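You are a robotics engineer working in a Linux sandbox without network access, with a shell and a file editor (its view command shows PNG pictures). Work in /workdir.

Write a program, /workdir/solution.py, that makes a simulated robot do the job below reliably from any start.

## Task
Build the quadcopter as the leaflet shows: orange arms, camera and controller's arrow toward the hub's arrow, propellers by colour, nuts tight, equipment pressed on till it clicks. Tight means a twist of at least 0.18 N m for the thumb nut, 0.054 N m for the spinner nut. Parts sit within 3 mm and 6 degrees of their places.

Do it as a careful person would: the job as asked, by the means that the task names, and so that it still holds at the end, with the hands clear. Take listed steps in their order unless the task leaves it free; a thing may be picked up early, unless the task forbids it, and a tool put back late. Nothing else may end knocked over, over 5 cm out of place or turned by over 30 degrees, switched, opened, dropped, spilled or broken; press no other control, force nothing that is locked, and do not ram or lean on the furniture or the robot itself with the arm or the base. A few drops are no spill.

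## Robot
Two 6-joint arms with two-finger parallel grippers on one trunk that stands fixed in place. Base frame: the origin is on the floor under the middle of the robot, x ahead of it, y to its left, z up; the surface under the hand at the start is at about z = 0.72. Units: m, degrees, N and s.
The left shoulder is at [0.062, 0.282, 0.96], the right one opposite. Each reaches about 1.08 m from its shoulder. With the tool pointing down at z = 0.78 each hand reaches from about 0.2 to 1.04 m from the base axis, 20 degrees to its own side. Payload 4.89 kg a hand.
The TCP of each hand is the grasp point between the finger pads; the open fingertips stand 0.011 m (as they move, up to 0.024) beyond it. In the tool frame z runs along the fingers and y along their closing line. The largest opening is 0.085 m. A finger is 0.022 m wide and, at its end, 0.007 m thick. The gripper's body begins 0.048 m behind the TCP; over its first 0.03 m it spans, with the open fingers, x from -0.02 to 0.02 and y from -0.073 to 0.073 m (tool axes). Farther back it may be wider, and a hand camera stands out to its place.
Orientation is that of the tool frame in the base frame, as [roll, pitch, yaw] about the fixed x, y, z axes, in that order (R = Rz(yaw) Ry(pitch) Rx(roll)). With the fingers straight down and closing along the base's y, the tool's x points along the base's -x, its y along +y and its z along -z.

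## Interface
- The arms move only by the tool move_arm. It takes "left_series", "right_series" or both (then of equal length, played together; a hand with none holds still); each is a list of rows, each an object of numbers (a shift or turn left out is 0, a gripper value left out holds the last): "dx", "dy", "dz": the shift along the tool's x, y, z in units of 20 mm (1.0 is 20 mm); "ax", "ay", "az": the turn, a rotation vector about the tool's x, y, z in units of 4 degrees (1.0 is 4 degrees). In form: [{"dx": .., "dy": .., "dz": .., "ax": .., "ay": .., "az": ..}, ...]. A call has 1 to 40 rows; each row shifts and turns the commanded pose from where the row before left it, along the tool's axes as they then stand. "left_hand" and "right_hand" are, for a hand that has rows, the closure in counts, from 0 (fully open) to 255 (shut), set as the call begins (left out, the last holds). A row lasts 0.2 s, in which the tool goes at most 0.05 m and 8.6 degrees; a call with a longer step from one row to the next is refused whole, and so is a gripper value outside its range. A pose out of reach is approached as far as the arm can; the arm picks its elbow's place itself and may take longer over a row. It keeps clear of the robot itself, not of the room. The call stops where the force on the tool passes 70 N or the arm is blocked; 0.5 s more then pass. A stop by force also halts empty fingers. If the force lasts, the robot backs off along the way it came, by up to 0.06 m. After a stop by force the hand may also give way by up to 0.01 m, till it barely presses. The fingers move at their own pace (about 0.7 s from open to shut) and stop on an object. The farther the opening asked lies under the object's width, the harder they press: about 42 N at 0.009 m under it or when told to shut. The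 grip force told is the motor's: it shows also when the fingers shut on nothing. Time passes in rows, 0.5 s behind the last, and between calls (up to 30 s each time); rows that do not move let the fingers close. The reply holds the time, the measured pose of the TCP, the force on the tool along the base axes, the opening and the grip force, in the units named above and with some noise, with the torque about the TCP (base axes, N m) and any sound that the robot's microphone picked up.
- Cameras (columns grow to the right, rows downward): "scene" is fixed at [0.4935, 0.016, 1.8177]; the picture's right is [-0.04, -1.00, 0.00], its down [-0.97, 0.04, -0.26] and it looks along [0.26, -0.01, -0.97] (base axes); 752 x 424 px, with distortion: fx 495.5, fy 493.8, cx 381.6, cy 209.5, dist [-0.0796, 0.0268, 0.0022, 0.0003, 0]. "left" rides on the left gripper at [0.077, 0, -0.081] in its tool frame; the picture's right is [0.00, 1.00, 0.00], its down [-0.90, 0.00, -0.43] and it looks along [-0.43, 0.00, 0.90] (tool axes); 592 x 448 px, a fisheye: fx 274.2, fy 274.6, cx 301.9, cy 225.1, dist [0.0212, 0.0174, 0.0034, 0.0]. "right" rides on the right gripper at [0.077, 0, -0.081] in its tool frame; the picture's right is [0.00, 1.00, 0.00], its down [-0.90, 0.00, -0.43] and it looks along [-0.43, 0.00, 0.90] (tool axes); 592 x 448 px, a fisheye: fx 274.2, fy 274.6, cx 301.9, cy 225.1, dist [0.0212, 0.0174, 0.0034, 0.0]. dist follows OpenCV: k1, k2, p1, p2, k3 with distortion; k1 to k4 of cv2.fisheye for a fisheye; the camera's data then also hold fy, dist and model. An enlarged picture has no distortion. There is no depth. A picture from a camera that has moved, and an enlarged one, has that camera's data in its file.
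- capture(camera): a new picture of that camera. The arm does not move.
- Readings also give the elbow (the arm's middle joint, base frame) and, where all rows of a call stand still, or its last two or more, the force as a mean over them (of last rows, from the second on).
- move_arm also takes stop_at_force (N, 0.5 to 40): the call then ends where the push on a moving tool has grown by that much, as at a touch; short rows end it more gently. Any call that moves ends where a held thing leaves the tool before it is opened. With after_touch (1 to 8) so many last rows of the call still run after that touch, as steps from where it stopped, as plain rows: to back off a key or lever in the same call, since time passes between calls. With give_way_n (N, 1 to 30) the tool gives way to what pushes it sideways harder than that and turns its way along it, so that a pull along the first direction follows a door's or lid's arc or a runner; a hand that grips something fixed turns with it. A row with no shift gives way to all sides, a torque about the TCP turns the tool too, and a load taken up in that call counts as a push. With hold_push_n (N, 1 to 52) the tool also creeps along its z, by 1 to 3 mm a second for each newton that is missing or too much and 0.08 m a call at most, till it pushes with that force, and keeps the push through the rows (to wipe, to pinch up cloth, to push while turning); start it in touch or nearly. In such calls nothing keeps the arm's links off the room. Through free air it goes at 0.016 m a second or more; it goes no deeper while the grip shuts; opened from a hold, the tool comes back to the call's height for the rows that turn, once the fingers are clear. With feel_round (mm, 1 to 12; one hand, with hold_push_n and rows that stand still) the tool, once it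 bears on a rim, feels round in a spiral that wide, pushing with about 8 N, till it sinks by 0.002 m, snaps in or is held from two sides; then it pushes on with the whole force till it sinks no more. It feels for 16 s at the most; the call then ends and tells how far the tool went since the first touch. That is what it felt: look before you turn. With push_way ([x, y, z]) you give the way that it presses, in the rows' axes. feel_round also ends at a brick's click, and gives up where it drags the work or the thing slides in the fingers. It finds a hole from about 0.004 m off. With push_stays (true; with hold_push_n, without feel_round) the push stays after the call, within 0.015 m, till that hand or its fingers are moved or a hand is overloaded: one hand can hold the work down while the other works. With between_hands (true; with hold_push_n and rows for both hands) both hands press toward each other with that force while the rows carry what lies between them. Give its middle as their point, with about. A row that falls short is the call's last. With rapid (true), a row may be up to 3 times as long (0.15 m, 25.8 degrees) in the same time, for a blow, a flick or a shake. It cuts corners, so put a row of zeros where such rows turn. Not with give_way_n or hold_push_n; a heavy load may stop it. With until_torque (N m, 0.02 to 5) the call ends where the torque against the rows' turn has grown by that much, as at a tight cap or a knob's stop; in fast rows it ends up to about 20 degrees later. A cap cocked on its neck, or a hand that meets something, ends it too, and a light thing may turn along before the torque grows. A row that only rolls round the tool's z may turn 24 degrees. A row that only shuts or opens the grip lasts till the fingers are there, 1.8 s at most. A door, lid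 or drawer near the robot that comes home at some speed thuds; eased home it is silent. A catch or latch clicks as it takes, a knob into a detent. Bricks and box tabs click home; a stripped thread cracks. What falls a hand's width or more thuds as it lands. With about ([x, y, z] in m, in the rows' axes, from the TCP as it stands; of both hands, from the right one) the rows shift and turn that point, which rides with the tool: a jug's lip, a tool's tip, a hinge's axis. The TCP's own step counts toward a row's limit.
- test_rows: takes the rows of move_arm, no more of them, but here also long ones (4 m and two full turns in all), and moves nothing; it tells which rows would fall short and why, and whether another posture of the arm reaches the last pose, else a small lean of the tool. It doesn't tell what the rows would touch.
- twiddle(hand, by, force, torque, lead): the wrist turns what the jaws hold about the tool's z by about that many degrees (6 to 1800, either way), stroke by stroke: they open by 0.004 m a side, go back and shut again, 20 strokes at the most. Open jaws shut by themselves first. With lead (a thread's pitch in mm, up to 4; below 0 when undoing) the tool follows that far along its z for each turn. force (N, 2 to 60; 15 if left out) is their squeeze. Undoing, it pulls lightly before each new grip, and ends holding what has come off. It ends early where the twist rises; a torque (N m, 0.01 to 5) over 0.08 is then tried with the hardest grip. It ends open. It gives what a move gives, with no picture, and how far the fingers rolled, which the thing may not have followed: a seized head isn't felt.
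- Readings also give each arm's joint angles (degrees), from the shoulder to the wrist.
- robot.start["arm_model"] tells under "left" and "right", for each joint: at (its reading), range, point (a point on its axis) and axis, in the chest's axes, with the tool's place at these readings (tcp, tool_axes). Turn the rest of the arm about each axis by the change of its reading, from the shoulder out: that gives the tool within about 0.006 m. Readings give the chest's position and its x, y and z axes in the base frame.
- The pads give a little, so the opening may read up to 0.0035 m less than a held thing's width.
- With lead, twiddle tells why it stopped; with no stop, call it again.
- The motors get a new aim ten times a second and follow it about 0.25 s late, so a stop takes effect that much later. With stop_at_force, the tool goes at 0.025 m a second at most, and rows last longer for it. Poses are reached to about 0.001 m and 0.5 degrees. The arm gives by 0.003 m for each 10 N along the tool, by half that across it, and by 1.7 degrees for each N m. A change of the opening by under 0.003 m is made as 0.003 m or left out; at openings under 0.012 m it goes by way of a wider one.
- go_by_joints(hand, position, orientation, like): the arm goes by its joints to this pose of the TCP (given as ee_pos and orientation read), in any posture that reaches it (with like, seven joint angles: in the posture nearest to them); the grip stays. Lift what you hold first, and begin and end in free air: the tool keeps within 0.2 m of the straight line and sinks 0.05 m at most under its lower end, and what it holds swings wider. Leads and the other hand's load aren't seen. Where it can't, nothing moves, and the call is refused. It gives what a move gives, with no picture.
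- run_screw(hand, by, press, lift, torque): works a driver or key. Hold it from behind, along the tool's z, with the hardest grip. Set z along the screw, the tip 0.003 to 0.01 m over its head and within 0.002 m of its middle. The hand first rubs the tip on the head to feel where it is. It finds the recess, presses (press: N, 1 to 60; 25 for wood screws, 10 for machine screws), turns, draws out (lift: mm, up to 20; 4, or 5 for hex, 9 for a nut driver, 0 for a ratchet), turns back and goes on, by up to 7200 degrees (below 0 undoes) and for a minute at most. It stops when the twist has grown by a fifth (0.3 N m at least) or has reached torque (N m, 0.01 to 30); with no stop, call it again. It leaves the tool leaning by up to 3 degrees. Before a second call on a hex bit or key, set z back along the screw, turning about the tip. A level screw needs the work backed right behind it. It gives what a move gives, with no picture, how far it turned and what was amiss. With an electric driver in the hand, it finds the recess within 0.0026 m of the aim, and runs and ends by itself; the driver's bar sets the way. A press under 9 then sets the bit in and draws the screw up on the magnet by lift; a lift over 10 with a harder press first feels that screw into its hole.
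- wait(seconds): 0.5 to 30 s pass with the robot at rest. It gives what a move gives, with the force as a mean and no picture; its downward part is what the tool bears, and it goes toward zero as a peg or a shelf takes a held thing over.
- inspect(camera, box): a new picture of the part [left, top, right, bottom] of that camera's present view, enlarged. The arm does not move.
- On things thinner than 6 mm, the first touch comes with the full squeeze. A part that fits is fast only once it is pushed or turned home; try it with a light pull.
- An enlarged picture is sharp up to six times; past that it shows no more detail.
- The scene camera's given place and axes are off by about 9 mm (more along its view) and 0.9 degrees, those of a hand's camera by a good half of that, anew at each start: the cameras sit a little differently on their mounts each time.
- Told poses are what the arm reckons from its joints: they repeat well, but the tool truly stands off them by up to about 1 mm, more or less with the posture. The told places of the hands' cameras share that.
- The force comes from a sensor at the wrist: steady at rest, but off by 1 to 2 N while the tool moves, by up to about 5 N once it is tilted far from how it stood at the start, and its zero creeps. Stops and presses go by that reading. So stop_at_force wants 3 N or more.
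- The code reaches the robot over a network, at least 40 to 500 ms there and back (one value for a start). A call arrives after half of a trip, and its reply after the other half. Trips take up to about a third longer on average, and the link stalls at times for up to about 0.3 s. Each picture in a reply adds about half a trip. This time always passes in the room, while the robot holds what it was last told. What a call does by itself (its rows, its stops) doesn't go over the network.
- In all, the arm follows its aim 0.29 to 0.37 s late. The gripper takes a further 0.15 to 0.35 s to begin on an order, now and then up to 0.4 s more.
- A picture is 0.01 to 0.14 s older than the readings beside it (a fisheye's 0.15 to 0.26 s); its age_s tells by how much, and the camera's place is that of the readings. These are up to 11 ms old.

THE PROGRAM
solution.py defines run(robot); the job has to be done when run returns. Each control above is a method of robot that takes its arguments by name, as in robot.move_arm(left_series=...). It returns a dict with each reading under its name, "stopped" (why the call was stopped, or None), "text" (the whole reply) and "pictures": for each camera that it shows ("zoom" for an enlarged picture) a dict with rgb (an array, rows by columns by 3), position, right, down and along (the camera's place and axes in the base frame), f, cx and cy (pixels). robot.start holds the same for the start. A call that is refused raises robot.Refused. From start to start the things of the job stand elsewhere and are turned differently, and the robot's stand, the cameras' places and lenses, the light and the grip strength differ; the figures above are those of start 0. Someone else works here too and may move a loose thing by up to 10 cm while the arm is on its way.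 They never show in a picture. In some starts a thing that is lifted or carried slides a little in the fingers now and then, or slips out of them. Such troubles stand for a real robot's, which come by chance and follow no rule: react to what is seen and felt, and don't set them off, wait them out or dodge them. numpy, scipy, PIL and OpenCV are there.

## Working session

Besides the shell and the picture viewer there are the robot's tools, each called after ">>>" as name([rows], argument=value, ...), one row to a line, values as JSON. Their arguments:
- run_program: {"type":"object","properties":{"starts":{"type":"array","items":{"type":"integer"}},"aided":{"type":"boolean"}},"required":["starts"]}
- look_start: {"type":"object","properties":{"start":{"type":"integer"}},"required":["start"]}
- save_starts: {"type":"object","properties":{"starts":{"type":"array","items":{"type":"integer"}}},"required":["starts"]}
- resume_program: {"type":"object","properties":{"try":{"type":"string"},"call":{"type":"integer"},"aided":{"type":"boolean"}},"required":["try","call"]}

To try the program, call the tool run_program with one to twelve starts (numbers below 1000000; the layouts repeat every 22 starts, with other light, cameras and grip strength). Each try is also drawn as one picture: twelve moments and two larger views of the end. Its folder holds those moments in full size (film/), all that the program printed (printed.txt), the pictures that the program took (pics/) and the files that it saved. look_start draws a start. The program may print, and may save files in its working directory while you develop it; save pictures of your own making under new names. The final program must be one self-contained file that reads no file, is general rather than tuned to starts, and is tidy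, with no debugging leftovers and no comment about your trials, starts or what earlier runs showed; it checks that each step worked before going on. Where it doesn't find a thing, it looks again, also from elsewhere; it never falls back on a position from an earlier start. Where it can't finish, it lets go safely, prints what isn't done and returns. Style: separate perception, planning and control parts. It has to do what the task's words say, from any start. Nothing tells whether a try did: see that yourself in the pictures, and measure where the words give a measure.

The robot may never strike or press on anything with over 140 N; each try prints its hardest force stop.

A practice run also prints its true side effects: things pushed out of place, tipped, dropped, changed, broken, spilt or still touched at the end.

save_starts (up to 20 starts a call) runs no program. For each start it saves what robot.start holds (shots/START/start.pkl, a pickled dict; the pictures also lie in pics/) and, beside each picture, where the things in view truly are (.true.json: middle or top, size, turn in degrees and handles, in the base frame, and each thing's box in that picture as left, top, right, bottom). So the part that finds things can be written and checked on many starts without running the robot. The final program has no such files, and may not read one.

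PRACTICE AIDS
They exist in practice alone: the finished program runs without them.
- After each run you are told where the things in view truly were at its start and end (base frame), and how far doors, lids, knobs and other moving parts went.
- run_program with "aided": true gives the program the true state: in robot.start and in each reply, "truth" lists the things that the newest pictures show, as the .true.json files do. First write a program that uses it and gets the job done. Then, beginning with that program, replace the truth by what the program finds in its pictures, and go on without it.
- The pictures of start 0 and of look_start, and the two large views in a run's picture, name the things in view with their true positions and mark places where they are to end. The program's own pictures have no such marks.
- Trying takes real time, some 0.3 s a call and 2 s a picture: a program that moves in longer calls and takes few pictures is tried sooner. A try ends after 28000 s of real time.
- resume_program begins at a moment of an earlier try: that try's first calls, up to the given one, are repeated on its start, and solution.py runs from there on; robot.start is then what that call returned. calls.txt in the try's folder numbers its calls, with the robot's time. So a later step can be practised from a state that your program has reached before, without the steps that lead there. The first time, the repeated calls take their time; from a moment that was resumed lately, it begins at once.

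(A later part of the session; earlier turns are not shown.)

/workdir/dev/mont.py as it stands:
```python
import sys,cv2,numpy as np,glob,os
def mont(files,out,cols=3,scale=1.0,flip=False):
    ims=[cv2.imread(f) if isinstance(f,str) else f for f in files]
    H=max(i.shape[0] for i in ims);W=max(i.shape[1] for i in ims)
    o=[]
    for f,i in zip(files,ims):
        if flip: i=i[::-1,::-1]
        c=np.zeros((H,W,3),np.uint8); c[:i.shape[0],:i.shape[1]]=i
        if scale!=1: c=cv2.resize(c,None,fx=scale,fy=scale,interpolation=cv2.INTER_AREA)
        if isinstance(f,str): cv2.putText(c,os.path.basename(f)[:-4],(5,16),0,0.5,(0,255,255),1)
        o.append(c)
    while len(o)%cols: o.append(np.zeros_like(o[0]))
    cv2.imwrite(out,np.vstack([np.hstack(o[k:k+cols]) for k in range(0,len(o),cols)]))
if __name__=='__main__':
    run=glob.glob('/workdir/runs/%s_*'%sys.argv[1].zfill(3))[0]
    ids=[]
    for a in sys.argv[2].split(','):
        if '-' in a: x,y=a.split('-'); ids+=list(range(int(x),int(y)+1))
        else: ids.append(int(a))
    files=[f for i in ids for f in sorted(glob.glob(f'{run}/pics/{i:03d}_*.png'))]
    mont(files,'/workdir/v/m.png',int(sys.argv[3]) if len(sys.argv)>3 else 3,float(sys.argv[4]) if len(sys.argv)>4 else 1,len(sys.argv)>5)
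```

```bash
cd /workdir && cat src/h_build.py
```

```text
# ======================================================================================
# Control: looking, and moving parts about
# ======================================================================================

SURVEY = ((0.50, 0.33, 0), (0.74, 0.36, 0), (0.82, 0.36, 22), (0.76, 0.10, 8), (0.52, 0.08, 0))


class Handler:
    """Works with one hand at a time, while the other waits at its home."""

    def __init__(self, robot):
        self.hands, self.refused = {side: Hand(robot, side) for side in SIDES}, robot.Refused
        self.linkages = {side: hand.linkage for side, hand in self.hands.items()}
        self.bench, self.site, self.lost, self.surveys, self.bad_grips = Bench(), None, True, 0, []
        for hand, other in itertools.permutations(self.hands.values()):
            hand.linkage.keep_off = np.vstack([other.linkage.solve(other.home)[2][0], other.home[:3, 3]])

    def terrain(self, *without):
        return Terrain(self.bench.bodies(*without), self.bench.leftovers)

    def travel(self, hand, goal, opening=None):
        """Takes a hand, with what it holds, round all obstacles to a pose."""
        terrain, wide = self.terrain(hand.hold and hand.hold.thing), max(hand.opening, opening or 0)
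        load = carry(hand.hold.pose, load_points(hand.hold.thing.kind)) if hand.hold else np.zeros((0, 3))
        for stops in ([hand.pose, goal], [hand.pose, shift(0.1, -0.3 * hand.home[1, 3], -0.05) @ hand.home, goal]):
            paths = [plan_path(hand.linkage, terrain, A, B, wide, load) for A, B in zip(stops, stops[1:])]
            if all(path is not None for path in paths):
                return hand.follow(np.concatenate(paths), opening)
        raise Setback(f'there is no free way for the {hand.side} hand')

    def park(self, hand):
        if hand.is_at(hand.home):
            return
        if hand.pose[2, 3] > 0.95 and self.bench.leaflet is None:
            hand.move(hand.home, opening=WIDEST)
        else:
            self.travel(hand, hand.home, WIDEST)

    def other(self, hand):
        return next(other for other in self.hands.values() if other is not hand)

    def engage(self, side):
        """The hand that is to work, once the other is out of its way."""
        self.park(self.other(self.hands[side]))
        return self.hands[side]

    def survey(self):
        """Looks the whole table over with both hands' cameras, from other places each time."""
        offset = np.array([-0.02, 0.04, -0.02]) * (self.surveys % 3)
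        self.surveys += 1
        views = {side: [] for side in SIDES}
        for side, sign in zip(SIDES, (1, -1)):
            hand = self.engage(side)
            self.park(hand)
            for x, y, lean in SURVEY:
                hand.move(shift(([x, y, 1.0] + offset) * [1, sign, 1]) @ turn(Y, -lean) @ DOWN, opening=WIDEST)
                views[side].append(hand.look_round())
            hand.move(hand.home)
        if not self.bench.take_stock(sum(views.values(), [])):
            raise Setback('the leaflet or the build is not to be seen', lost=True)
        fresh = [side for side in SIDES if self.hands[side].mount is CAMERA_MOUNT]
        for side in fresh:
            self.calibrate(self.engage(side))
            for view in views[side]:
                view.camera = view.tool @ self.hands[side].mount
        if fresh:
            self.bench.take_stock(sum(views.values(), []))
        self.lost = False

    def calibrate(self, hand):
        """Finds where a hand's camera truly sits, by looking at the hub from several sides."""
        hub = next((thing for thing in self.bench.loose if thing.kind is HUB), None)
        if hub is None:
            raise Setback('the hub is not to be seen', lost=True)
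        views = []
        for tool in varied_views(hand.linkage, self.terrain(), hub.middle, 0.21, hand.joints, 5, turning=0.8)[0]:
            self.travel(hand, tool, WIDEST)
            views.append(hand.look_at(hub.middle, 75 * MM))
        mount, T, fit = fit_mount(views, HUB.shape, hub.pose) if len(views) > 2 else (None, None, 0)
        if fit < 0.45:
            raise Setback(f'the {hand.side} camera does not show the hub as it should', lost=True)
        hand.mount, hub.pose = mount, T

    def look_closely(self, point, radius, count=2):
        """Enlarged pictures of a place from different sides, by the hand that gets there best."""
        terrain = self.terrain()
        above = np.r_[point[:2], TABLE + terrain.near[cell_of(point)] + 2 * MM]
        plans = {side: varied_views(hand.linkage, terrain, above, 0.15 + radius / 2, hand.joints, count, turning=0)
                 for side, hand in self.hands.items()}
        hand, views = self.engage(min(plans, key=lambda side: plans[side][1])), []
        for tool in plans[hand.side][0]:
            self.travel(hand, tool, WIDEST)
            views.append(hand.look_at(point, radius))
        return views

    def examine(self, thing):
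        views = self.look_closely(thing.middle, thing.kind.shape.radius + 15 * MM, 3 if thing.astray else 2)
        if views:
            self.bench.study(views, thing)

    def plan(self, thing, goals, costs, seating=False, askew=False):
        """A transfer of a part to one of the goals, unlike those that have failed; or None."""
        terrain = self.terrain(thing)
        options = (transfer for transfer in transfers(thing, goals, costs, self.linkages, terrain, seating, askew)
                   if not any(is_near(transfer.tool_for(thing.pose), tool, 6 * MM, 20) for tool in self.bad_grips))
        return first_workable(thing, options, self.linkages, terrain, {side: hand.home for side, hand in self.hands.items()})

    def neighbours(self, thing):
        """The other loose parts with their gaps to a part, the nearest first."""
        distances = distance_to(footprint(*thing.body))
        gaps = [(distances[cell_of(carry(other.pose, other.kind.shape.wire))].min(), other)
                for other in self.bench.loose if other is not thing]
        return sorted(gaps, key=lambda pair: pair[0])

    def size_up(self, thing):
        """Makes sure how a part and those close to it lie."""
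        for other in [other for gap, other in self.neighbours(thing) if gap < 30 * MM] + [thing]:
            if not other.examined:
                self.examine(other)
        if not thing.examined:
            raise Setback(f'the {thing.kind.name} is not where it was seen', lost=True)

    def take(self, thing, transfer):
        """Picks a part up.  Gives the hand that holds it."""
        hand, kind = self.engage(transfer.side), thing.kind
        self.travel(hand, backed(transfer.tool_for(thing.pose), LOOK_BACK), transfer.opening)
        view = hand.look_at(thing.middle, kind.shape.radius + 8 * MM)
        slack = (2 * MM, 2 * MM, 0.05 * MM, 0.05, 0.05, 2)
        T, fit = track([view], kind.shape, thing.pose, slack, self.bench.bodies(thing), 4 * MM, 3)
        thing.examined = False
        if fit < SEEN:
            raise Setback(f'the {kind.name} is not where it was seen')
        thing.pose, tool = T, transfer.tool_for(T)
        hand.move(backed(tool, 35 * MM), step=15 * MM)
        if hand.feel(tool, step=5 * MM, force=6) > 2.5 * MM:
            self.bad_grips.append(tool)
            hand.back_off()
            raise Setback(f'the fingers met something on their way to the {kind.name}')
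        missed = (inverse(tool) @ hand.pose)[:3, 3] * [1, 0, 1]
        hand.set_fingers(0)
        hold = Hold(thing, shift(-missed) @ inverse(transfer.grip), max(transfer.width, hand.opening))
        widest = transfer.opening if transfer.skew else transfer.width + 2 * MM
        if not (transfer.width - 4.5 * MM < hand.opening < widest and self.sight_grip(hand, hold)):
            self.bad_grips.append(tool)
            hand.set_fingers(transfer.opening)
            hand.back_off()
            raise Setback(f'the fingers did not close on the {kind.name} as they should')
        hand.hold = hold
        hand.move(shift(0, 0, LIFT) @ hand.pose, step=10 * MM)
        return hand

    def sight_grip(self, hand, hold):
        """Corrects the pose of a part in the fingers before it is lifted.  Tells whether it is seen there."""
        shape, T = hold.thing.kind.shape, hand.pose @ hold.pose
        view = hand.look_at(carry(T, shape.middle), shape.radius + 8 * MM)
        found, fit = track([view], shape, T, (2 * MM, 2 * MM, 0.3 * MM, 0.7, 0.7, 2), self.bench.bodies(hold.thing), 2.5 * MM, 4)
        hold.pose = inverse(hand.pose) @ found
        return fit > SEEN

    def sight_held(self, hand, view):
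        """Corrects the pose of a carried part by a picture.  Tells whether it still sits well in the fingers."""
        hold, down = hand.hold, -hand.pose[2, :3]
        pads = hand.pose @ shift(0, 0, tip_reach(hold.width) - 5 * MM) @ turn(Y, bearing([down[2], down[0]]))
        found, fit = track_held(view, hold.thing.kind.shape, hand.pose @ hold.pose, pads, self.bench.bodies(hold.thing))
        if fit > SEEN:
            hold.pose = inverse(hand.pose) @ found
        return fit > 2 * SEEN

    def set_down(self, hand, goal, height=LIFT):
        """Carries a held part to a height over its goal on the table, and feels its way down."""
        hold, shape = hand.hold, hand.hold.thing.kind.shape
        self.travel(hand, shift(0, 0, height) @ goal @ inverse(hold.pose))
        self.sight_held(hand, hand.look_at(carry(goal, shape.middle) + height * Z, shape.radius + 8 * MM))
        tool = goal @ inverse(hold.pose)
        hand.move(shift(0, 0, height - 5 * MM) @ tool)
        if hand.feel(shift(0, 0, 10 * MM) @ tool, step=5 * MM, force=6) > 3 * MM or hand.lower(tool) > 9 * MM:
            self.bench.leftovers[footprint(shape, goal)] = LIFT
            raise Setback(f'something lies where the {hold.thing.kind.name} was to be put', lost=True)
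        hold.thing.pose, hold.thing.astray = goal, False
        hand.release()
        hand.back_off()

    def free_spots(self, thing):
        occupied = self.bench.leftovers > 0
        for body in self.bench.bodies(thing) + ([] if self.site is None else [(whole_shape(), self.site)]):
            occupied = occupied | footprint(*body)
        return free_spots(occupied, self.bench.table, thing.kind.shape.radius, self.site[:3, 3])

    def relocate(self, thing, rests, facing, askew):
        """Moves a part to a free spot, where it is to lie in one of some ways.  Tells whether that can be done."""
        spots = self.free_spots(thing)
        transfer = rests and spots and self.plan(thing, *resting_goals(thing, rests, spots, facing), askew=askew)
        if transfer:
            self.set_down(self.take(thing, transfer), transfer.goal)
        return bool(transfer)

    def stage(self, thing, facing=None, make_room=True):
        """Moves a part to where it is easier to take: upright if that can be, else more so, else as it lies."""
        self.size_up(thing)
        rests = thing.kind.rests
        better = [rest for rest in rests[1:] if tilt_of(rest) < tilt_of(thing.pose) - 30]
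        same = min(rests, key=lambda rest: abs(tilt_of(rest) - tilt_of(thing.pose)))
        choices = ((rests[:1], False), (better, False), ([same], True))
        if any(self.relocate(thing, choice, facing, askew) for choice, askew in choices):
            return
        near = [other for gap, other in self.neighbours(thing) if gap < 60 * MM]
        if not (make_room and near):
            raise Setback(f'there is no way to take the {thing.kind.name}', lost=True)
        self.stage(near[0], make_room=False)

    def put_away(self, hand):
        """Sets a held part down on a free spot, turning it as little as can be."""
        thing, T = hand.hold.thing, hand.pose @ hand.hold.pose
        rests = [rest @ twin for rest in thing.kind.rests for twin in thing.kind.twins()]
        rest = min(rests, key=lambda rest: angle_between(rest[2, :3], T[2, :3]))
        goals, costs = resting_goals(thing, [rest], self.free_spots(thing), None)
        tools, terrain = goals @ inverse(hand.hold.pose), self.terrain(thing)
        joints, spare = terrain.postures(hand.linkage, tools)
        costs = costs + strain(joints, spare) + abs(joints - hand.joints).max(1) / 60 + lean_cost(tools) + 100 * (spare < 3)
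        self.set_down(hand, goals[costs.argmin()], max(HIGH - tools[costs.argmin(), 2, 3], LIFT))


# ======================================================================================
# Control: the building steps
# ======================================================================================

RUN_DOWN, TWIDDLE = 2150, 720


class Builder(Handler):
    def choose(self, kind):
        """The loose part of a kind that is to go on next: one that lies astray, else the nearest."""
        things = [thing for thing in self.bench.loose if thing.kind is kind]
        if not things:
            raise Setback(f'no {kind.name} is to be seen', lost=True)
        middle = np.zeros(3) if self.site is None else self.site[:3, 3]
        return min(things, key=lambda thing: (not thing.astray, length(thing.middle - middle)))

    def suits_both_hands(self, site):
        """Whether either hand could hold the deck at a site while the other turns the thumb nut."""
        bodies = [(step.kind.shape, site @ step.on_hub) for step in STEPS if step.number < 3]
        terrain = Terrain(bodies + [(LEAFLET, self.bench.leaflet)], self.bench.leftovers)
        deck, on_nut = site @ shift(0, 0, 29 * MM), shift(site[:3, 3] + 68 * MM * Z) @ DOWN
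        return all(plan_steadying(deck, on_nut, worker.linkage, helper.linkage, helper.home, terrain)
                   for worker, helper in itertools.permutations(self.hands.values()))

    def clear_site(self):
        """Chooses where to build, and takes away what lies there."""
        hub = self.choose(HUB)
        others = [thing for thing in self.bench.loose if thing is not hub]
        if self.site is None:
            fixed = (self.bench.leftovers > 0) | footprint(LEAFLET, self.bench.leaflet)
            sites = rank_sites(fixed, others, self.bench.table, self.linkages)
            self.site = next(filter(self.suits_both_hands, sites[:12]), sites[0])
        distances = distance_to(footprint(whole_shape(), self.site))
        for _ in range(3 * len(others)):
            in_way = [thing for thing in self.bench.loose if thing is not hub
                      and distances[footprint(*thing.body)].min() < 22 * MM]
            if not in_way:
                break
            self.stage(in_way[0])

    def fetch(self, step):
        """Takes up a step's part so that it can be put on.  Gives the hand, and the seat in the carrier's frame."""
        thing, twins = self.choose(step.kind), step.seat @ np.array(step.kind.twins())
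        for _ in range(5):
            self.size_up(thing)
            frame = self.bench.part(step.carrier).pose if step.carrier else self.site
            transfer = not thing.astray and self.plan(thing, frame @ twins, np.zeros(len(twins)), seating=True)
            if transfer:
                return self.take(thing, transfer), inverse(frame) @ transfer.goal
            self.stage(thing, bearing((frame @ step.seat)[:3, 0]))
        raise Setback(f'there is no way to put the {step.kind.name} on', lost=True)

    def place_hub(self, step):
        self.clear_site()
        hand, _ = self.fetch(step)
        hub = hand.hold.thing
        self.set_down(hand, self.site)
        self.size_up(hub)
        if not is_near(hub.pose, self.site, 10 * MM, 8):
            raise Setback('the hub does not stand where it was put')
        self.bench.build_in(hub, step)

    def put_on(self, step):
        """Puts a step's part on its seat, makes it fast and lets go."""
        hand, seat = self.fetch(step)
        kind, thing = step.kind, hand.hold.thing
        self.seat(hand, step, seat)
        thing.pose = self.bench.part(step.carrier).pose @ seat
        if kind is THUMB_NUT:
            with self.deck_held(hand, step):
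                self.screw_on(hand, kind.thread)
        elif kind.thread:
            self.screw_on(hand, kind.thread)
        elif kind.snaps:
            self.snap_on(hand)
        else:
            hand.release()
        thing.examined = bool(kind.thread or kind.snaps)
        self.bench.build_in(thing, step)
        hand.back_off()
        hand.set_fingers(WIDEST)
        views = [hand.look_at(thing.middle, max(kind.shape.radius, 35 * MM) + 15 * MM)]
        self.lost = not self.bench.sight_anchors(views, step, [thing.body], 5 * MM)
        thing.examined |= not self.lost and self.bench.sits(views, thing)

    def confirm(self, thing):
        """Takes a second look at a part that was not seen to sit in its place."""
        views = self.look_closely(thing.middle, max(thing.kind.shape.radius, 35 * MM) + 20 * MM)
        if not self.bench.sight_anchors(views, thing.step, [thing.body], 8 * MM):
            raise Setback('the build is not where it was', lost=True)
        thing.examined = self.bench.sits(views, thing)
        if not thing.examined:
            self.bench.built.remove(thing)
            raise Setback(f'the {thing.kind.name} does not sit in its place', lost=True)

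    def aim(self, hand, step, seat, gap, reach):
        """Looks at the held part and its seat from a gap above it.  Gives the tool's pose with the part seated."""
        hold, carrier = hand.hold, self.bench.part(step.carrier)
        focus = step.kind.shape.middle * Z
        view = hand.look_at([carry(hand.pose @ hold.pose, focus), carry(carrier.pose @ seat, focus)], step.kind.focus + gap / 3)
        firm = self.sight_held(hand, view)
        if not self.bench.sight_anchors([view], step, [(step.kind.shape, hand.pose @ hold.pose)], reach):
            raise Setback('the build is not where it was', lost=True)
        if not firm:
            raise Setback(f'the {step.kind.name} sits badly in the fingers')
        return carrier.pose @ seat @ inverse(hold.pose)

    def seat(self, hand, step, seat):
        """Lowers the held part till it rests on its seat, its catches or its thread."""
        kind, carrier = step.kind, self.bench.part(step.carrier)
        touch = kind.thread.travel if kind.thread else 0.8 * MM if kind.snaps else 0.0
        self.travel(hand, shift(0, 0, kind.hover + LIFT) @ carrier.pose @ seat @ inverse(hand.hold.pose))
        tool = self.aim(hand, step, seat, kind.hover + LIFT, 10 * MM)
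        for offset in (0, MM, -MM):
            hand.feel(shift(0, 0, kind.hover + 4 * MM) @ tool, step=5 * MM, force=6)
            tool = self.aim(hand, step, seat, kind.hover, 2.5 * MM) @ shift(offset, 0, 0)
            hand.move(shift(0, 0, kind.hover) @ tool)
            if hand.lower(tool) - touch < (1.6 * MM if kind.snaps else 2.5 * MM):
                return
            hand.move(shift(0, 0, kind.hover) @ hand.pose, step=5 * MM)
        raise Setback(f'the {kind.name} does not go onto its seat')

    def snap_on(self, hand):
        """Presses a part home: in the grip, else with the shut fingertips.  Without a click, a light pull tells."""
        hold, clicked = hand.hold, hand.press(26)
        start, opening = hand.pose, hold.width + RELEASE_OPENING
        hand.release()
        if clicked:
            return
        top = carry(hold.thing.pose, hold.thing.kind.shape.points)[:, 2].max()
        over = shift(0, 0, top + tip_reach(0) - start[2, 3]) @ start
        hand.move(shift(0, 0, 12 * MM) @ over, step=10 * MM)
        hand.set_fingers(0)
        hand.lower(over)
        clicked = hand.press(45)
        hand.move(shift(0, 0, 12 * MM) @ over, step=10 * MM)
        hand.set_fingers(opening)
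        if clicked:
            return
        hand.move(start, step=5 * MM)
        hand.set_fingers(0)
        if hand.feel(shift(0, 0, 5 * MM) @ start, MM, 3.5) < MM:
            hand.hold = hold
            raise Setback(f'the {hold.thing.kind.name} does not click home')
        hand.set_fingers(opening)

    @contextlib.contextmanager
    def deck_held(self, worker, step):
        """Has the other hand hold the deck, so that the build does not turn along with the thumb nut."""
        helper, deck, nut = self.other(worker), self.bench.part(step.carrier), worker.hold.thing
        plan = plan_steadying(deck.pose, worker.pose, worker.linkage, helper.linkage, helper.home, self.terrain(deck, nut))
        if plan is None:
            yield
            return
        grip, on_nut = plan
        worker.move(worker.pose @ turn(Z, rotation_vector(inverse(worker.pose) @ on_nut)[2] / 2), on_nut)
        try:
            self.travel(helper, backed(deck.pose @ grip, LOOK_BACK), DECK_WIDTH + SPARE_OPENING)
            view = helper.look_at(carry(deck.pose @ grip, 40 * MM * Z), 55 * MM)
            self.bench.sight_anchors([view], step, [nut.body, worker.body], 3 * MM)
            helper.move(backed(deck.pose @ grip, 30 * MM), step=15 * MM)
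            if helper.feel(deck.pose @ grip, step=5 * MM, force=6) < 2.5 * MM:
                helper.set_fingers(0)
            yield
        finally:
            helper.set_fingers(DECK_WIDTH + SPARE_OPENING)
            helper.move(backed(deck.pose @ grip, LOOK_BACK), step=15 * MM)
            self.park(helper)

    def screw_on(self, hand, thread):
        """Runs a nut down its thread and tightens it; takes it off again if that goes amiss."""
        hold, hand.hold, start = hand.hold, None, hand.pose
        turned, stiff = 0.0, 0
        while turned < 1.5 * RUN_DOWN and stiff < 3:
            turned += max(hand.twiddle(TWIDDLE, thread), 10)
            ended = hand.stopped
            hand.move(shift(0, 0, -thread.pitch * MM * min(turned, RUN_DOWN) / 360) @ start)
            stiff += bool(ended)
            if ended and turned > 0.75 * RUN_DOWN and ('torque asked' in ended or stiff == 3):
                return
        hand.twiddle(-min(turned + 360, 1800), thread)
        hand.set_fingers(0)
        hand.hold = hold
        hand.move(shift(0, 0, LIFT) @ start, step=5 * MM)
        raise Setback(f'the {hold.thing.kind.name} did not run down its thread')

    def collect(self):
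        """After a setback, takes the hands clear and leaves nothing in them."""
        for hand in self.hands.values():
            if self.lost or hand.hold:
                hand.retreat()
        for hand in self.hands.values():
            if hand.hold:
                self.put_away(self.engage(hand.side))

    def do(self, step):
        """Does one step of the leaflet and checks it."""
        self.collect()
        if self.lost:
            self.survey()
        if not self.bench.part(step):
            (self.put_on if step.carrier else self.place_hub)(step)
        if not self.bench.part(step).examined:
            self.confirm(self.bench.part(step))
        self.bad_grips = []

    def finish(self):
        self.collect()
        for hand in self.hands.values():
            self.park(hand)

    def persist(self, task, name, tries):
        """Takes a task up again after each setback.  Tells whether it was done."""
        for _ in range(tries):
            try:
                task()
                return True
            except (Setback, self.refused) as setback:
                self.lost |= getattr(setback, 'lost', True)
                print(f'{name}: {setback}.')
        return False


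def run(robot):
    builder = Builder(robot)
    for step in STEPS:
        if not builder.persist(functools.partial(builder.do, step), f'Step {step.number}', 10):
            break
    builder.persist(builder.finish, 'Finishing', 4)
    undone = STEPS[sum(thing.examined for thing in builder.bench.built):]
    if undone:
        print('Not done: ' + ', '.join(f'{step.kind.name} (step {step.number})' for step in undone) + '.')
```

```bash
cd /workdir && cat dev/harness.py && cat dev/core.py && cat solution.py
```

```text
"""dev wrapper: logs to log.txt, dumps overlays to dump/, saves state per step, resumes"""
import core
from core import *
import traceback
NAMES={'hub':'quadcopter hub','orange arm':'motor arm','black arm':'motor arm','top deck':'top deck','green propeller':'small propeller','white propeller':'small propeller','thumb nut':'thumb nut','controller':'flight controller','battery':'small battery','camera':'nose camera','canopy':'snap canopy','mast':'compass mast','spinner nut':'spinner nut'}
KN={s.kind.name:s.kind for s in STEPS}; BY={id(k.shape):k for k in KN.values()}
class G: quiet=False; t=0; truth=[]; n=0; calls=0; robot=None; last={}; keep=False
def log(*a):
    with open('log.txt','a') as f: print('%4d %4.0f'%(G.calls,G.t),*a,file=f)
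def f1(v,k=1): return '['+' '.join('%.1f'%(x*k) for x in v)+']'
class Spy:
    def __init__(s,r): s.r=r; s.start=r.start; s.Refused=r.Refused
    def __getattr__(s,name):
        def call(**k):
            rep=getattr(s.r,name)(**k); G.t=rep.get('time',G.t); G.calls=getattr(s.r,'_n',G.calls+2)-1
            if rep.get('pictures'): G.truth=rep.get('truth') or []; G.last=next(iter(rep['pictures'].values()))
            snd=[l for l in rep['text'].split('\n') if l.startswith('heard')]
            if snd: log('   ',name,snd)
            if rep['stopped'] and 'changed by as much' not in rep['stopped']: log('   STOPPED',name,rep['stopped'][:200])
            return rep
        return call
def vs_truth(kind,T):
    if kind is None: return ''
    m=carry(T,kind.shape.middle); tr=[t for t in G.truth if t['name']==NAMES[kind.name]]
    if not tr: return 'tr -'
    t=min(tr,key=lambda t:length(m-t['centre'])); dy=wrap(bearing(T[:3,0])-t['yaw']+(0 if 'arm' in t['name'] or 'prop' in t['name'] else 90),360/kind.fold) if kind.fold else 0
    return 'tr %s y%.0f t%.0f/%d'%(f1(m-t['centre'],1000),dy,tilt_of(T),t['tilt'])
def dump(tag,views,shape,T,others):
    os.makedirs('dump',exist_ok=True); G.n+=1
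    for k,v in enumerate(views): cv2.imwrite(f'dump/{G.n:03d}{"abcdef"[k]}_{tag}.jpg',draw(v,shape,T,others),[cv2.IMWRITE_JPEG_QUALITY,88])
    return G.n
def keep(name,obj):
    os.makedirs('keep',exist_ok=True); pickle.dump(obj,open(f'keep/{name}.pkl','wb'))
def slim(v): return dict(rgb=cv2.imencode('.png',v.rgb)[1],f=v.f,centre=v.centre,fisheye=v.fisheye,tool=v.tool,camera=v.camera,opening=G.opening)
def wrap_fn(name):
    def deco(w): f=getattr(core,name); setattr(core,name,lambda *a,**k: w(f,*a,**k))
    return deco
def wrap_m(cls,name):
    def deco(w): f=getattr(cls,name); setattr(cls,name,lambda *a,**k: w(f,*a,**k))
    return deco
@wrap_fn('track')
def _(f,views,shape,T,slack,others,*a,**k):
    P,q=f(views,shape,T,slack,others,*a,**k)
    if G.quiet: return P,q
    who=sys._getframe(2).f_code.co_name; kind=BY.get(id(shape)); name=(kind.name if kind else 'build').replace(' ','')
    F=np.eye(3); d=(carry(P,shape.middle)-carry(T,shape.middle))@F; r=rotation_vector(P@inverse(T))@F
    log('  ',who,name,'#%d'%dump(who+'_'+name,views,shape,P,others),'q%.2f'%q,f1(d,1000),f1(r),vs_truth(kind,P)); return P,q
@wrap_fn('track_held')
def _(f,view,shape,T,pads,others):
    G.quiet=True; P,q=f(view,shape,T,pads,others); G.quiet=False; kind=BY[id(shape)]; S=inverse(pads)@P@inverse(T)@pads
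    log('   held','#%d'%dump('held_'+kind.name.replace(' ',''),[view],shape,P,others),'q%.2f'%q,f1(S[:3,3],1000),f1(rotation_vector(S)),vs_truth(kind,P),'SLID' if S[2,3]>1.2*MM else ''); return P,q
@wrap_m(Hand,'wring')
def _(f,s,*a):
    p=s.pose; d=f(s,*a); log('   wring',a,d,f1((inverse(p)@s.pose)[:3,3],1000),f1(rotation_vector(inverse(p)@s.pose)),'F',f1(s.force),'T',f1(s.torque,1000)); return d
@wrap_fn('identify')
def _(f,views,kind,T,others):
    t=time.process_time(); P,q=f(views,kind,T,others); n=dump('id_'+kind.name.replace(' ',''),views,kind.shape,P,others)
    keep(f'id{n:03d}',dict(views=[slim(v) for v in views],kind=kind.name,T=T,P=P,truth=G.truth,others=[(BY[id(s)].name,Q) for s,Q in others if id(s) in BY]))
    log('   identify',kind.name,'#%d'%n,'q%.2f'%q,'at',f1(P[:3,3],1000),'moved',f1(carry(P,kind.shape.middle)-carry(T,kind.shape.middle),1000),vs_truth(kind,P),'cpu%.0f'%(time.process_time()-t)); return P,q
@wrap_fn('fit_mount')
def _(f,views,shape,T):
    M,P,q=f(views,shape,T); E=inverse(CAMERA_MOUNT)@M; log('   mount',len(views),f1(E[:3,3],1000),f1(rotation_vector(E)),'q%.2f'%q,vs_truth(HUB,P)); return M,P,q
@wrap_m(Bench,'take_stock')
def _(f,s,views):
    t=time.process_time(); ok=f(s,views); miss=[k.name for k in KN.values() if sum(x.kind is k for x in s.loose+s.built)<sum(x.kind is k for x in STEPS)]
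    log('   stock',ok,'missing',miss,'cpu%.0f'%(time.process_time()-t)); G.n+=1; keep(f'stock{G.n:03d}',dict(views=[slim(v) for v in views],built=[(x.kind.name,x.pose) for x in s.built],loose=[(x.kind.name,x.pose) for x in s.loose])); return ok
@wrap_m(Hand,'view')
def _(f,s,reply): G.opening=s.opening; return f(s,reply)
@wrap_m(Hand,'lower')
def _(f,s,goal):
    e=(s.pose[:3,3]-goal[:3,3]); h=f(s,goal); log('   lower from',f1(e,1000),'to',f1(s.pose[:3,3]-goal[:3,3],1000),'touch' if s.stopped else 'NO TOUCH','F',f1(s.force)); return h
@wrap_m(Hand,'press')
def _(f,s,limit):
    z=s.pose[2,3]; c=f(s,limit); log('   press',limit,c,'sank %.1f'%((z-s.pose[2,3])*1000),'F',f1(s.force)); return c
@wrap_m(Hand,'twiddle')
def _(f,s,*a):
    p=s.pose; d=f(s,*a); log('   twiddle',a,d,f1(s.pose[:3,3]-p[:3,3],1000),'F',f1(s.force)); return d
@wrap_m(Hand,'set_fingers')
def _(f,s,o):
    f(s,o)
    if o==0: log('   shut %.1f'%(s.opening*1000),'F',f1(s.force))
@wrap_m(Handler,'take')
def _(f,s,thing,tr):
    tool=tr.tool_for(thing.pose); log('  TAKE',thing.kind.name,tr.side,f1(carry(tr.grip,tip_reach(tr.width)*Z),1000),'lean %.0f/%.0f'%(angle_between(tool[:3,2],-Z),angle_between((tr.goal@tr.grip)[:3,2],-Z)),'skew',tr.skew,'open %.0f'%(tr.opening*1000),'to',f1(tr.goal[:3,3],1000),'t%.0f'%tilt_of(tr.goal))
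    h=f(s,thing,tr); return h
@wrap_m(Setback,'__init__')
def _(f,s,what,lost=False): log('SETBACK',what,lost); f(s,what,lost)
def frame_truth(b):
    H=b.bench.built[0].pose; out=[]
    for t in G.truth:
        if t['name'] in('quadcopter hub','top deck','motor arm') and length(np.array(t['centre'][:2])-H[:2,3])<.1: out.append('%s%.0f'%(t['name'][-4:].strip()[0],wrap(t['yaw']-bearing(b.site[:3,0])+(45 if 'arm' in t['name'] else 0),90)))
    return ' '.join(out)
def save(b,k):
    B=b.bench; th=lambda L:[(t.kind.name,t.pose,None if t.step is None else STEPS.index(t.step),t.examined) for t in L]
    keep(f'state{k:02d}',dict(table=np.packbits(B.table),leaflet=B.leaflet,left=np.float16(B.leftovers),built=th(B.built),loose=th(B.loose),site=b.site,mounts={s:h.mount for s,h in b.hands.items()},call=G.calls))
def restore(b,path):
    d=pickle.load(open(path,'rb')); B=b.bench; th=lambda L:[Thing(KN[n],T,None if k is None else STEPS[k],e) for n,T,k,e in L]
    B.table=np.unpackbits(d['table']).reshape(CELLS)>0; B.leaflet,B.leftovers,B.built,B.loose,b.site=d['leaflet'],np.float32(d['left']),th(d['built']),th(d['loose']),d['site']
    for s,h in b.hands.items(): h.mount=d['mounts'][s]
class Done(Exception): pass
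def go(robot,state=None,until=99,only=None):
    if state:
        s=int(state.split('_start')[1].split('/')[0]); base=pickle.load(open('/workdir/runs/'+state.split('/')[0]+'/keep/start.pkl','rb'))
        robot.start={**base,**{k:v for k,v in robot.move_arm(left_series=[{}]).items() if k!='pictures'}}
    keep('start',robot.start); G.truth=robot.start.get('truth') or []
    @wrap_m(Builder,'__init__')
    def _(f,s,r):
        f(s,r); G.b=s
        if state: restore(s,'/workdir/runs/%s/keep/state%02d.pkl'%(state.split('/')[0],int(state.split('/')[1]))); s.lost=False
    @wrap_m(Builder,'build_in')
    def _(f,s,step):
        k=STEPS.index(step)
        if k<len(s.bench.built): return
        if k>=until: raise Done
        log('STEP',k,step.kind.name,'cpu %.0f'%time.process_time()); f(s,step); save(s,k); log('DONE',k,frame_truth(s))
    try:
        if only: only(Builder(Spy(robot)))
        else: core.run(Spy(robot))
    except Done: pass
    except Exception: log(traceback.format_exc()); raise
    import resource; log('END cpu %.0f mem %d MB'%(time.process_time(),resource.getrusage(0).ru_maxrss//1024))
import glob,os,pickle,sys,json,time
for _f in sorted(glob.glob('/workdir/src/*.py')):
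    exec(compile(open(_f).read(),_f,'exec'))
sys.path.insert(0,'/workdir/dev')
from mont import mont
np.set_printoptions(suppress=True,precision=3,linewidth=200)
def told(pic):
    R=np.stack([pic['right'],pic['down'],pic['along']],1); u,_,v=np.linalg.svd(R)
    return pose(u@v,pic['position'])
def draw(view,shape,T,others=(),im=None,col=(0,0,255),sp=3):
    im=view.rgb[:,:,::-1].copy() if im is None else im
    o=Outline(view,shape,T,others,sp)
    for u in o.pixels: 
        x,y=np.round(u).astype(int); im[y,x]=col
    return im
import sys; sys.path.insert(0,'/workdir/dev')
from harness import go
def run(robot): go(robot)
```

```bash
cd /workdir && cat src/g_hand.py src/dd_bench.py src/da_stray.py
```

```text
# ======================================================================================
# Control: one hand with its camera
# ======================================================================================

HIGH = TABLE + 0.16


class Setback(Exception):
    """Something did not go as planned.  lost: what is known of the bench no longer holds."""

    def __init__(self, what, lost=False):
        super().__init__(what)
        self.lost = lost


@dataclasses.dataclass
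class Hold:
    """A held thing, its pose in the tool frame, and its width between the pads."""
    thing: Thing
    pose: np.ndarray
    width: float


class Hand:
    def __init__(self, robot, side):
        self.robot, self.side, self.linkage = robot, side, Linkage(robot.start, side)
        self.home = shift(0.45, 0.42 if side == 'left' else -0.42, 1.0) @ DOWN
        self.lens = View(robot.start['pictures'][side], np.eye(4), np.eye(4))
        self.mount, self.hold = CAMERA_MOUNT, None
        self.read(robot.start)

    def read(self, reply):
        def value(name):
            return np.array(reply[f'{self.side}_{name}'], float)

        self.pose = pose(Rotation.from_euler('xyz', value('orientation'), degrees=True).as_matrix(), value('ee_pos'))
        self.force, self.torque, self.joints = value('ft_force'), value('ft_torque'), np.delete(value('joint angles'), 2)
        self.opening, self.stopped, self.text = float(value('width')), reply['stopped'], reply['text']

    def play(self, rows, opening=None, **options):
        if opening is not None and not self.hold:
            options[f'{self.side}_hand'] = int(np.clip(round(255 * (1 - opening / WIDEST)), 0, 255))
        for k in range(0, len(rows), 40):
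            self.read(self.robot.move_arm(**{f'{self.side}_series': rows[k:k + 40]}, **options))
            if self.hold and self.opening < 0.45 * self.hold.width:
                name, self.hold = self.hold.thing.kind.name, None
                raise Setback(f'the {name} slipped out of the fingers', lost=True)
            if self.stopped:
                break

    def rows(self, goals, step):
        """Rows that lead in straight legs from the present pose through the goals."""
        rows, at = [], self.pose
        for goal in goals:
            gap = inverse(at) @ goal
            count = int(np.ceil(max(length(gap[:3, 3]) / step, length(rotation_vector(gap)) / 8, 1e-6)))
            poses = [between(at, goal, k / count) for k in range(count + 1)]
            for A, B in zip(poses, poses[1:]):
                values = np.r_[(inverse(A) @ B)[:3, 3] / 0.02, rotation_vector(inverse(A) @ B) / 4]
                rows.append(dict(zip(('dx', 'dy', 'dz', 'ax', 'ay', 'az'), map(float, values))))
            at = goal
        return rows + [{}] * 2

    def is_at(self, goal):
        return is_near(self.pose, goal, 4 * MM, 3)

    def move(self, *goals, step=45 * MM, opening=None):
        self.play(self.rows(goals, step), opening)
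        if not self.stopped and not self.is_at(goals[-1]) and is_near(self.pose, goals[-1], 15 * MM, 5):
            self.play(self.rows(goals[-1:], 5 * MM))
        if self.stopped or not self.is_at(goals[-1]):
            raise Setback(f'the {self.side} hand did not get where it should', lost=bool(self.stopped))

    def follow(self, path, opening=None):
        """Runs along a path of close poses: in long rows where it is straight, in short ones at its ends."""
        kept = [self.pose]
        for k, (T, following) in enumerate(zip(path, path[1:])):
            gap = inverse(kept[-1]) @ following
            bend = angle_between(T[:3, 3] - kept[-1][:3, 3], following[:3, 3] - T[:3, 3])
            if not 1 < k < len(path) - 4 or bend > 10 or length(gap[:3, 3]) > 45 * MM or length(rotation_vector(gap)) > 8:
                kept.append(T)
        self.move(*kept[1:], path[-1], opening=opening)

    def feel(self, goal, step=2 * MM, force=5):
        """Moves toward a pose until it touches something.  Gives how far short of it the hand stopped."""
        self.play(self.rows([goal], step), stop_at_force=force)
        return length(self.pose[:3, 3] - goal[:3, 3])

    def lower(self, goal):
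        """Goes down onto a pose and a little beyond, until it touches.  Gives the height over the pose."""
        self.feel(shift(0, 0, -4 * MM) @ goal)
        return self.pose[2, 3] - goal[2, 3]

    def press(self, limit):
        """Pushes along the fingers till a click is heard or a force is reached, then eases off.  Tells of the click."""
        start, rest, pushed, clicked = self.pose, self.force, 0.0, False
        while not clicked and (rest - self.force) @ start[:3, 2] < limit and pushed < (limit / 2 + 3) * MM:
            self.play([dict(dz=MM / 0.02), {}, {}])
            pushed += MM
            clicked = any(line.startswith('heard') and ('snap' in line or 'click' in line) for line in self.text.splitlines())
        self.play([dict(dz=((inverse(start) @ self.pose)[2, 3] - pushed) / 0.02), {}])
        return clicked

    def twiddle(self, degrees, thread):
        """Turns what is between the jaws until it is tight.  Gives how far it was turned."""
        self.read(self.robot.twiddle(hand=self.side, by=degrees, force=15, torque=thread.torque,
                                     lead=thread.pitch * np.sign(degrees)))
        return next((abs(float(line.split(':')[1])) for line in self.text.splitlines() if line.startswith('fingers rolled')), 0)

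    def set_fingers(self, opening):
        self.play([{}] * 4, opening)

    def release(self):
        width, self.hold = self.hold.width, None
        self.set_fingers(width + RELEASE_OPENING)

    def back_off(self):
        self.move(backed(self.pose, 20 * MM), backed(self.pose, LOOK_BACK), step=15 * MM)

    def retreat(self):
        """Goes up and clear of the bench, without relying on what is known of it."""
        if self.pose[2, 3] < HIGH - 5 * MM:
            self.set_fingers(self.opening + RELEASE_OPENING)
            out = self.pose if self.hold else backed(self.pose, 25 * MM)
            self.play(self.rows([out, shift(0, 0, HIGH - out[2, 3]) @ out], 15 * MM))

    @property
    def body(self):
        return finger_shape(round(self.opening / MM)), self.pose

    def view(self, reply):
        return View(next(iter(reply['pictures'].values())), self.pose, self.mount, [self.body])

    def look_round(self):
        return self.view(self.robot.capture(camera=self.side))

    def look_at(self, centres, radius):
        """An enlarged picture that holds balls of a radius round some points."""
        centres = carry(inverse(self.pose @ self.mount), np.reshape(centres, (-1, 3)))
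        pixels = self.lens.project(np.vstack([centres + radius * way for way in (X, -X, Y, -Y)]))
        middle = np.clip((pixels.min(0) + pixels.max(0)) / 2, 60, self.lens.size - 60)
        half = np.clip(np.ptp(pixels, axis=0).max() / 2, 30, 190)
        box = np.r_[np.maximum(middle - half, 0), np.minimum(middle + half, self.lens.size)]
        return self.view(self.robot.inspect(camera=self.side, box=[int(edge) for edge in box]))


# ======================================================================================
# Perception: what is known of the bench
# ======================================================================================

SEEN, ALIKE, WELL_ALIKE = 0.17, 0.14, 0.3


@dataclasses.dataclass(eq=False)
class Thing:
    """One part.

    step is set once it is built in.  examined: its pose comes from close pictures, or it was felt to be fast.
    astray: it lies on or against other things.
    """
    kind: Kind
    pose: np.ndarray
    step: Step = None
    examined: bool = False
    astray: bool = False

    @property
    def body(self):
        return self.kind.shape, self.pose

    @property
    def middle(self):
        return carry(self.pose, self.kind.shape.middle)


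def joined(things):
    """Some things as one shape, in the frame of the first."""
    if len(things) == 1:
        return things[0].kind.shape
    return Shape([solid.moved(inverse(things[0].pose) @ thing.pose) for thing in things for solid in thing.kind.shape.solids])


class Bench:
    """The table, the leaflet, the wooden rests and the parts.  built lists the parts of the build, the hub first."""

    def __init__(self):
        self.table = self.leaflet = self.leftovers = None
        self.built, self.loose, self.mistaken = [], [], []

    def part(self, step):
        return next((thing for thing in self.built if thing.step is step), None)

    def bodies(self, *without):
        return [(LEAFLET, self.leaflet)] + [thing.body for thing in self.built + self.loose if thing not in without]

    def build_in(self, thing, step):
        self.loose.remove(thing)
        self.built.append(thing)
        self.mistaken, thing.step = [], step

    def take_stock(self, views):
        """Finds everything anew in pictures of the whole table.  Tells whether the leaflet and the build were found."""
        chart = Chart(views)
        leaflet = find_leaflet(chart)
        if leaflet is None:
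            return False
        chart.cover(LEAFLET, leaflet)
        if self.built and not self.find_build(chart):
            return False
        self.loose, self.table, self.leaflet = [], chart.table, leaflet
        kinds = [step.kind for step in STEPS if not self.part(step)]
        for kind in sorted(kinds, key=lambda kind: -len(kind.shape.from_above(np.eye(4), CELL)[0])):
            T = find(chart, kind, [place for other, place in self.mistaken if other is kind])
            if T is not None:
                chart.cover(kind.shape, T)
                self.loose.append(Thing(kind, T))
            elif self.built:
                self.find_stray(chart, kind)
        self.leftovers = chart.leftovers()
        for thing in self.loose:
            if thing.kind is DECK and thing.middle[2] > TABLE + 14 * MM:
                self.leftovers = np.maximum(self.leftovers, footprint(*thing.body) * 0.1 * MM)
        return True

    def find_stray(self, chart, kind):
        """Looks on and round the build for a part that is not on the open table."""
        middle = self.built[0].middle
        T, fit = locate(nearest_views(chart.views, middle, 4), kind, middle, 0.19, chart.covered)
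        if fit > ALIKE:
            chart.cover(kind.shape, T)
            self.loose.append(Thing(kind, T, astray=True))

    def study(self, views, thing):
        """Finds how a loose part lies from close pictures; a part that is not there is struck off."""
        kind, others = thing.kind, self.bodies(thing)
        (T, fit), astray = identify(views, kind, thing.pose, others), False
        if fit < WELL_ALIKE or thing.astray:
            free, free_fit = locate(views, kind, thing.middle, kind.shape.radius + 15 * MM, others)
            if free_fit > max(1.4 * fit, 1.5 * ALIKE):
                T, fit, astray = free, free_fit, True
        if fit < ALIKE:
            self.loose.remove(thing)
            self.mistaken.append((kind, thing.middle))
        else:
            self.learn(thing, T, astray)

    def learn(self, thing, T, astray):
        """Notes a part's exact pose.  The wood that the deck rests on is no higher than its underside."""
        thing.pose, thing.examined, thing.astray = T, True, astray
        if thing.kind is DECK and tilt_of(T) < 30:
            near = grown(footprint(*thing.body), 22 * MM)
            under = T[2, 3] - TABLE - (cell_points(near)[:, :2] - T[:2, 3]) @ T[:2, 2] / T[2, 2]
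            self.leftovers[near] = np.minimum(self.leftovers[near], np.maximum(under - 0.5 * MM, 0.1 * MM))

    def find_build(self, chart):
        shape, T = joined(self.built), self.built[0].pose
        slack = (3 * MM, 3 * MM, 0.4 * MM, 0.1, 0.1, 3)
        found, fit = track(nearest_views(chart.views, T[:3, 3]), shape, T, slack, chart.covered, 8 * MM, 5)
        if fit < 2 * SEEN:
            found = find(chart, Kind('build', shape, 1, [], 0), least=0.15)
            if found is None or tilt_of(found) > 5:
                return False
        self.correct(self.built, found @ inverse(T))
        chart.cover(shape, found)
        return True

    @staticmethod
    def correct(things, motion):
        for thing in things:
            thing.pose = motion @ thing.pose

    def sight_anchors(self, views, step, covers, reach):
        """Corrects the build's pose by the parts that show where a step's seat is.  Tells whether they are there.

        covers: bodies that may hide them.  The deck hides its carrier, so for it the arms stand in.
        """
        earlier = [thing for thing in self.built if thing.step is not step]
        anchors = earlier if step.kind is DECK else [self.part(step.carrier)]
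        T, on_arm = anchors[0].pose, anchors[0].kind in (ORANGE_ARM, BLACK_ARM)
        others = covers + [thing.body for thing in earlier if thing not in anchors]
        found, fit = track(views, joined(anchors), T, (2 * MM, 2 * MM, 0.4 * MM, 0.1, 0.1, 2), others, reach, reach / 0.002)
        if fit > SEEN:
            riders = [thing for thing in self.built if not on_arm or step.carrier in (thing.step, thing.step.carrier)]
            self.correct(riders, found @ inverse(T))
        return fit > SEEN

    def sits(self, views, thing):
        """Tells whether pictures show a built-in part on its seat, and corrects its pose."""
        kind, step, others = thing.kind, thing.step, self.bodies(thing)
        seats = self.part(step.carrier).pose @ step.seat @ np.array(kind.twins())
        seat = min(seats, key=lambda seat: angle_between(seat[:3, 0], thing.pose[:3, 0]))
        spins = step.carrier.kind in (ORANGE_ARM, BLACK_ARM)
        if spins:
            seat = hunt(views, kind.shape, seat, shifted(seat, 0, 1, yaws=range(-90, 90, 2)), others, MM)[0]
        T, fit = track(views, kind.shape, seat, (2 * MM, 2 * MM, 0.4 * MM, 0.4, 0.4, 4), others, 3 * MM, 6)
        if fit > SEEN and is_near(T, seat, 2.5 * MM, 5 if kind.fold and not spins else 180):
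            thing.pose = T
            return True
        return False


# ======================================================================================
# Perception: a part that has fallen onto the build or against other things
# ======================================================================================

@functools.cache
def skin(kind):
    """Points spread over a part's surface, about its middle, with their normals and tints."""
    shape, draw = kind.shape, np.random.default_rng(0)
    found = []
    for eye in shape.middle + unit(draw.normal(size=(60, 3))):
        rays = unit(draw.uniform(shape.points.min(0), shape.points.max(0), (1500, 3)) - eye)
        far, colour, normal = shape.cast(eye, rays)
        found.append(np.c_[eye - shape.middle + rays * np.minimum(far, 9)[:, None], normal, TINT_OF[colour]][far < 9])
    found = np.vstack(found)
    found = draw.permutation(found[np.unique(np.floor(found[:, :3] / (2 * MM)), axis=0, return_index=True)[1]])[:260]
    return found[:, :3], found[:, 3:6], found[:, 6].astype(int)


class Clue:
    """How much better each tint suits each pixel of a view than what is known to be there."""

    def __init__(self, view, known):
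        self.view, grid = view, view.grid[::2, ::2]
        far, colour, _, _ = cast(known + view.blockers, view.origin, view.rays(grid).reshape(-1, 3))
        tints, expected = np.float32(tints_of(view)[::2, ::2]) / 255, np.eye(len(TINTS), dtype=np.uint8)[TINT_OF[colour]]
        expected = ndimage.maximum_filter(expected.reshape(tints.shape), (3, 3, 1))
        glare = view.rgb[::2, ::2].min(2) > 205
        self.gains = (tints - np.maximum((tints * expected).max(2), 0.3 * glare)[..., None]) * view.inside(grid)[..., None]
        self.far = far.reshape(grid.shape[:2])

    def gain(self, points, tints):
        """What is gained by taking points to have some tints; nothing where they are hidden."""
        pixels = np.clip(np.int32(self.view.project(points) / 2 + 0.5), 0, np.subtract(self.far.shape[::-1], 1))
        rows, columns = pixels[..., 1], pixels[..., 0]
        shown = np.linalg.norm(points - self.view.origin, axis=-1) < self.far[rows, columns] + MM
        return self.gains[rows, columns, tints] * shown

    def weigh(self, kind, turns, middles):
        """The gain of taking a part to lie in each of many ways; about 1 where it explains all that it covers."""
        points, normals, tints = skin(kind)
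        facing = np.maximum((unit(self.view.origin - middles)[:, None] @ turns)[:, 0] @ normals.T, 0)
        return 4 * (self.gain(points @ turns.transpose(0, 2, 1) + middles[:, None], tints) * facing).mean(1)


def likeliest_spot(clues, kind, near, reach):
    """The point near a place that the clues most agree to have one of a kind's main tints."""
    tints = skin(kind)[2]
    spots = np.mgrid[-reach:reach:3 * MM, -reach:reach:3 * MM, 3 * MM:90 * MM:3 * MM].T + [*near[:2], TABLE]
    votes = [sum(clue.gain(spots, tint) for clue in clues) for tint in set(tints) if np.mean(tints == tint) > 0.2]
    return spots.reshape(-1, 3)[ndimage.uniform_filter(np.max(votes, 0), 3).argmax()]


def locate(views, kind, near, reach, known):
    """The pose of a part that lies in any way within reach of a place, and how well it fits.

    Random poses are bred: in each round the best child of each family has children of its own.
    """
    shape, points, draw, family = kind.shape, skin(kind)[0], np.random.default_rng(0), 24
    clues, tints = [Clue(view, known) for view in views], [tints_of(view) for view in views]
    turns = Rotation.random(96 * family, random_state=0).as_matrix()
    middles = likeliest_spot(clues, kind, near, reach) - (turns @ draw.choice(points, len(turns))[..., None])[..., 0]
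    for kept, spread in zip(np.geomspace(96, 6, 22), np.geomspace(1.2, 0.05, 22)):
        middles[:, 2] = np.maximum(middles[:, 2], TABLE - (turns[:, 2] @ points.T).min(1))
        scores = np.mean([clue.weigh(kind, turns, middles) for clue in clues], 0)
        best = np.arange(0, len(scores), family) + scores.reshape(-1, family).argmax(1)
        parents = best[np.argsort(-scores[best])][:round(kept)].repeat(family)
        steps = spread * draw.normal(size=(len(parents), 6)) * draw.uniform(0.2, 1, (len(parents), 6))
        steps[::family] = 0
        turns = Rotation.from_rotvec(0.5 * steps[:, 3:]).as_matrix() @ turns[parents]
        middles = middles[parents] + (4 * MM + shape.radius / 8) * steps[:, :3]
    poses = [pose(R, middle) @ shift(-shape.middle) for R, middle in zip(turns[::family], middles[::family])]
    poses += [poses[0] @ about(shape.centroid, turn(axis, 180)) for axis in (X, Y, Z, unit(X + Y), unit(X - Y))]
    poses = [refine(views, shape, T, (3 * MM,) * 3 + (8,) * 3, known, (12, 6, 3)) for T in poses]
    fits = [likeness(views, tints, shape, T, known).mean() * (1 if tilt_of(T) < 120 else 0.85) for T in poses]
    return poses[np.argmax(fits)], max(fits) if scores.max() > 0.12 else 0.0
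```

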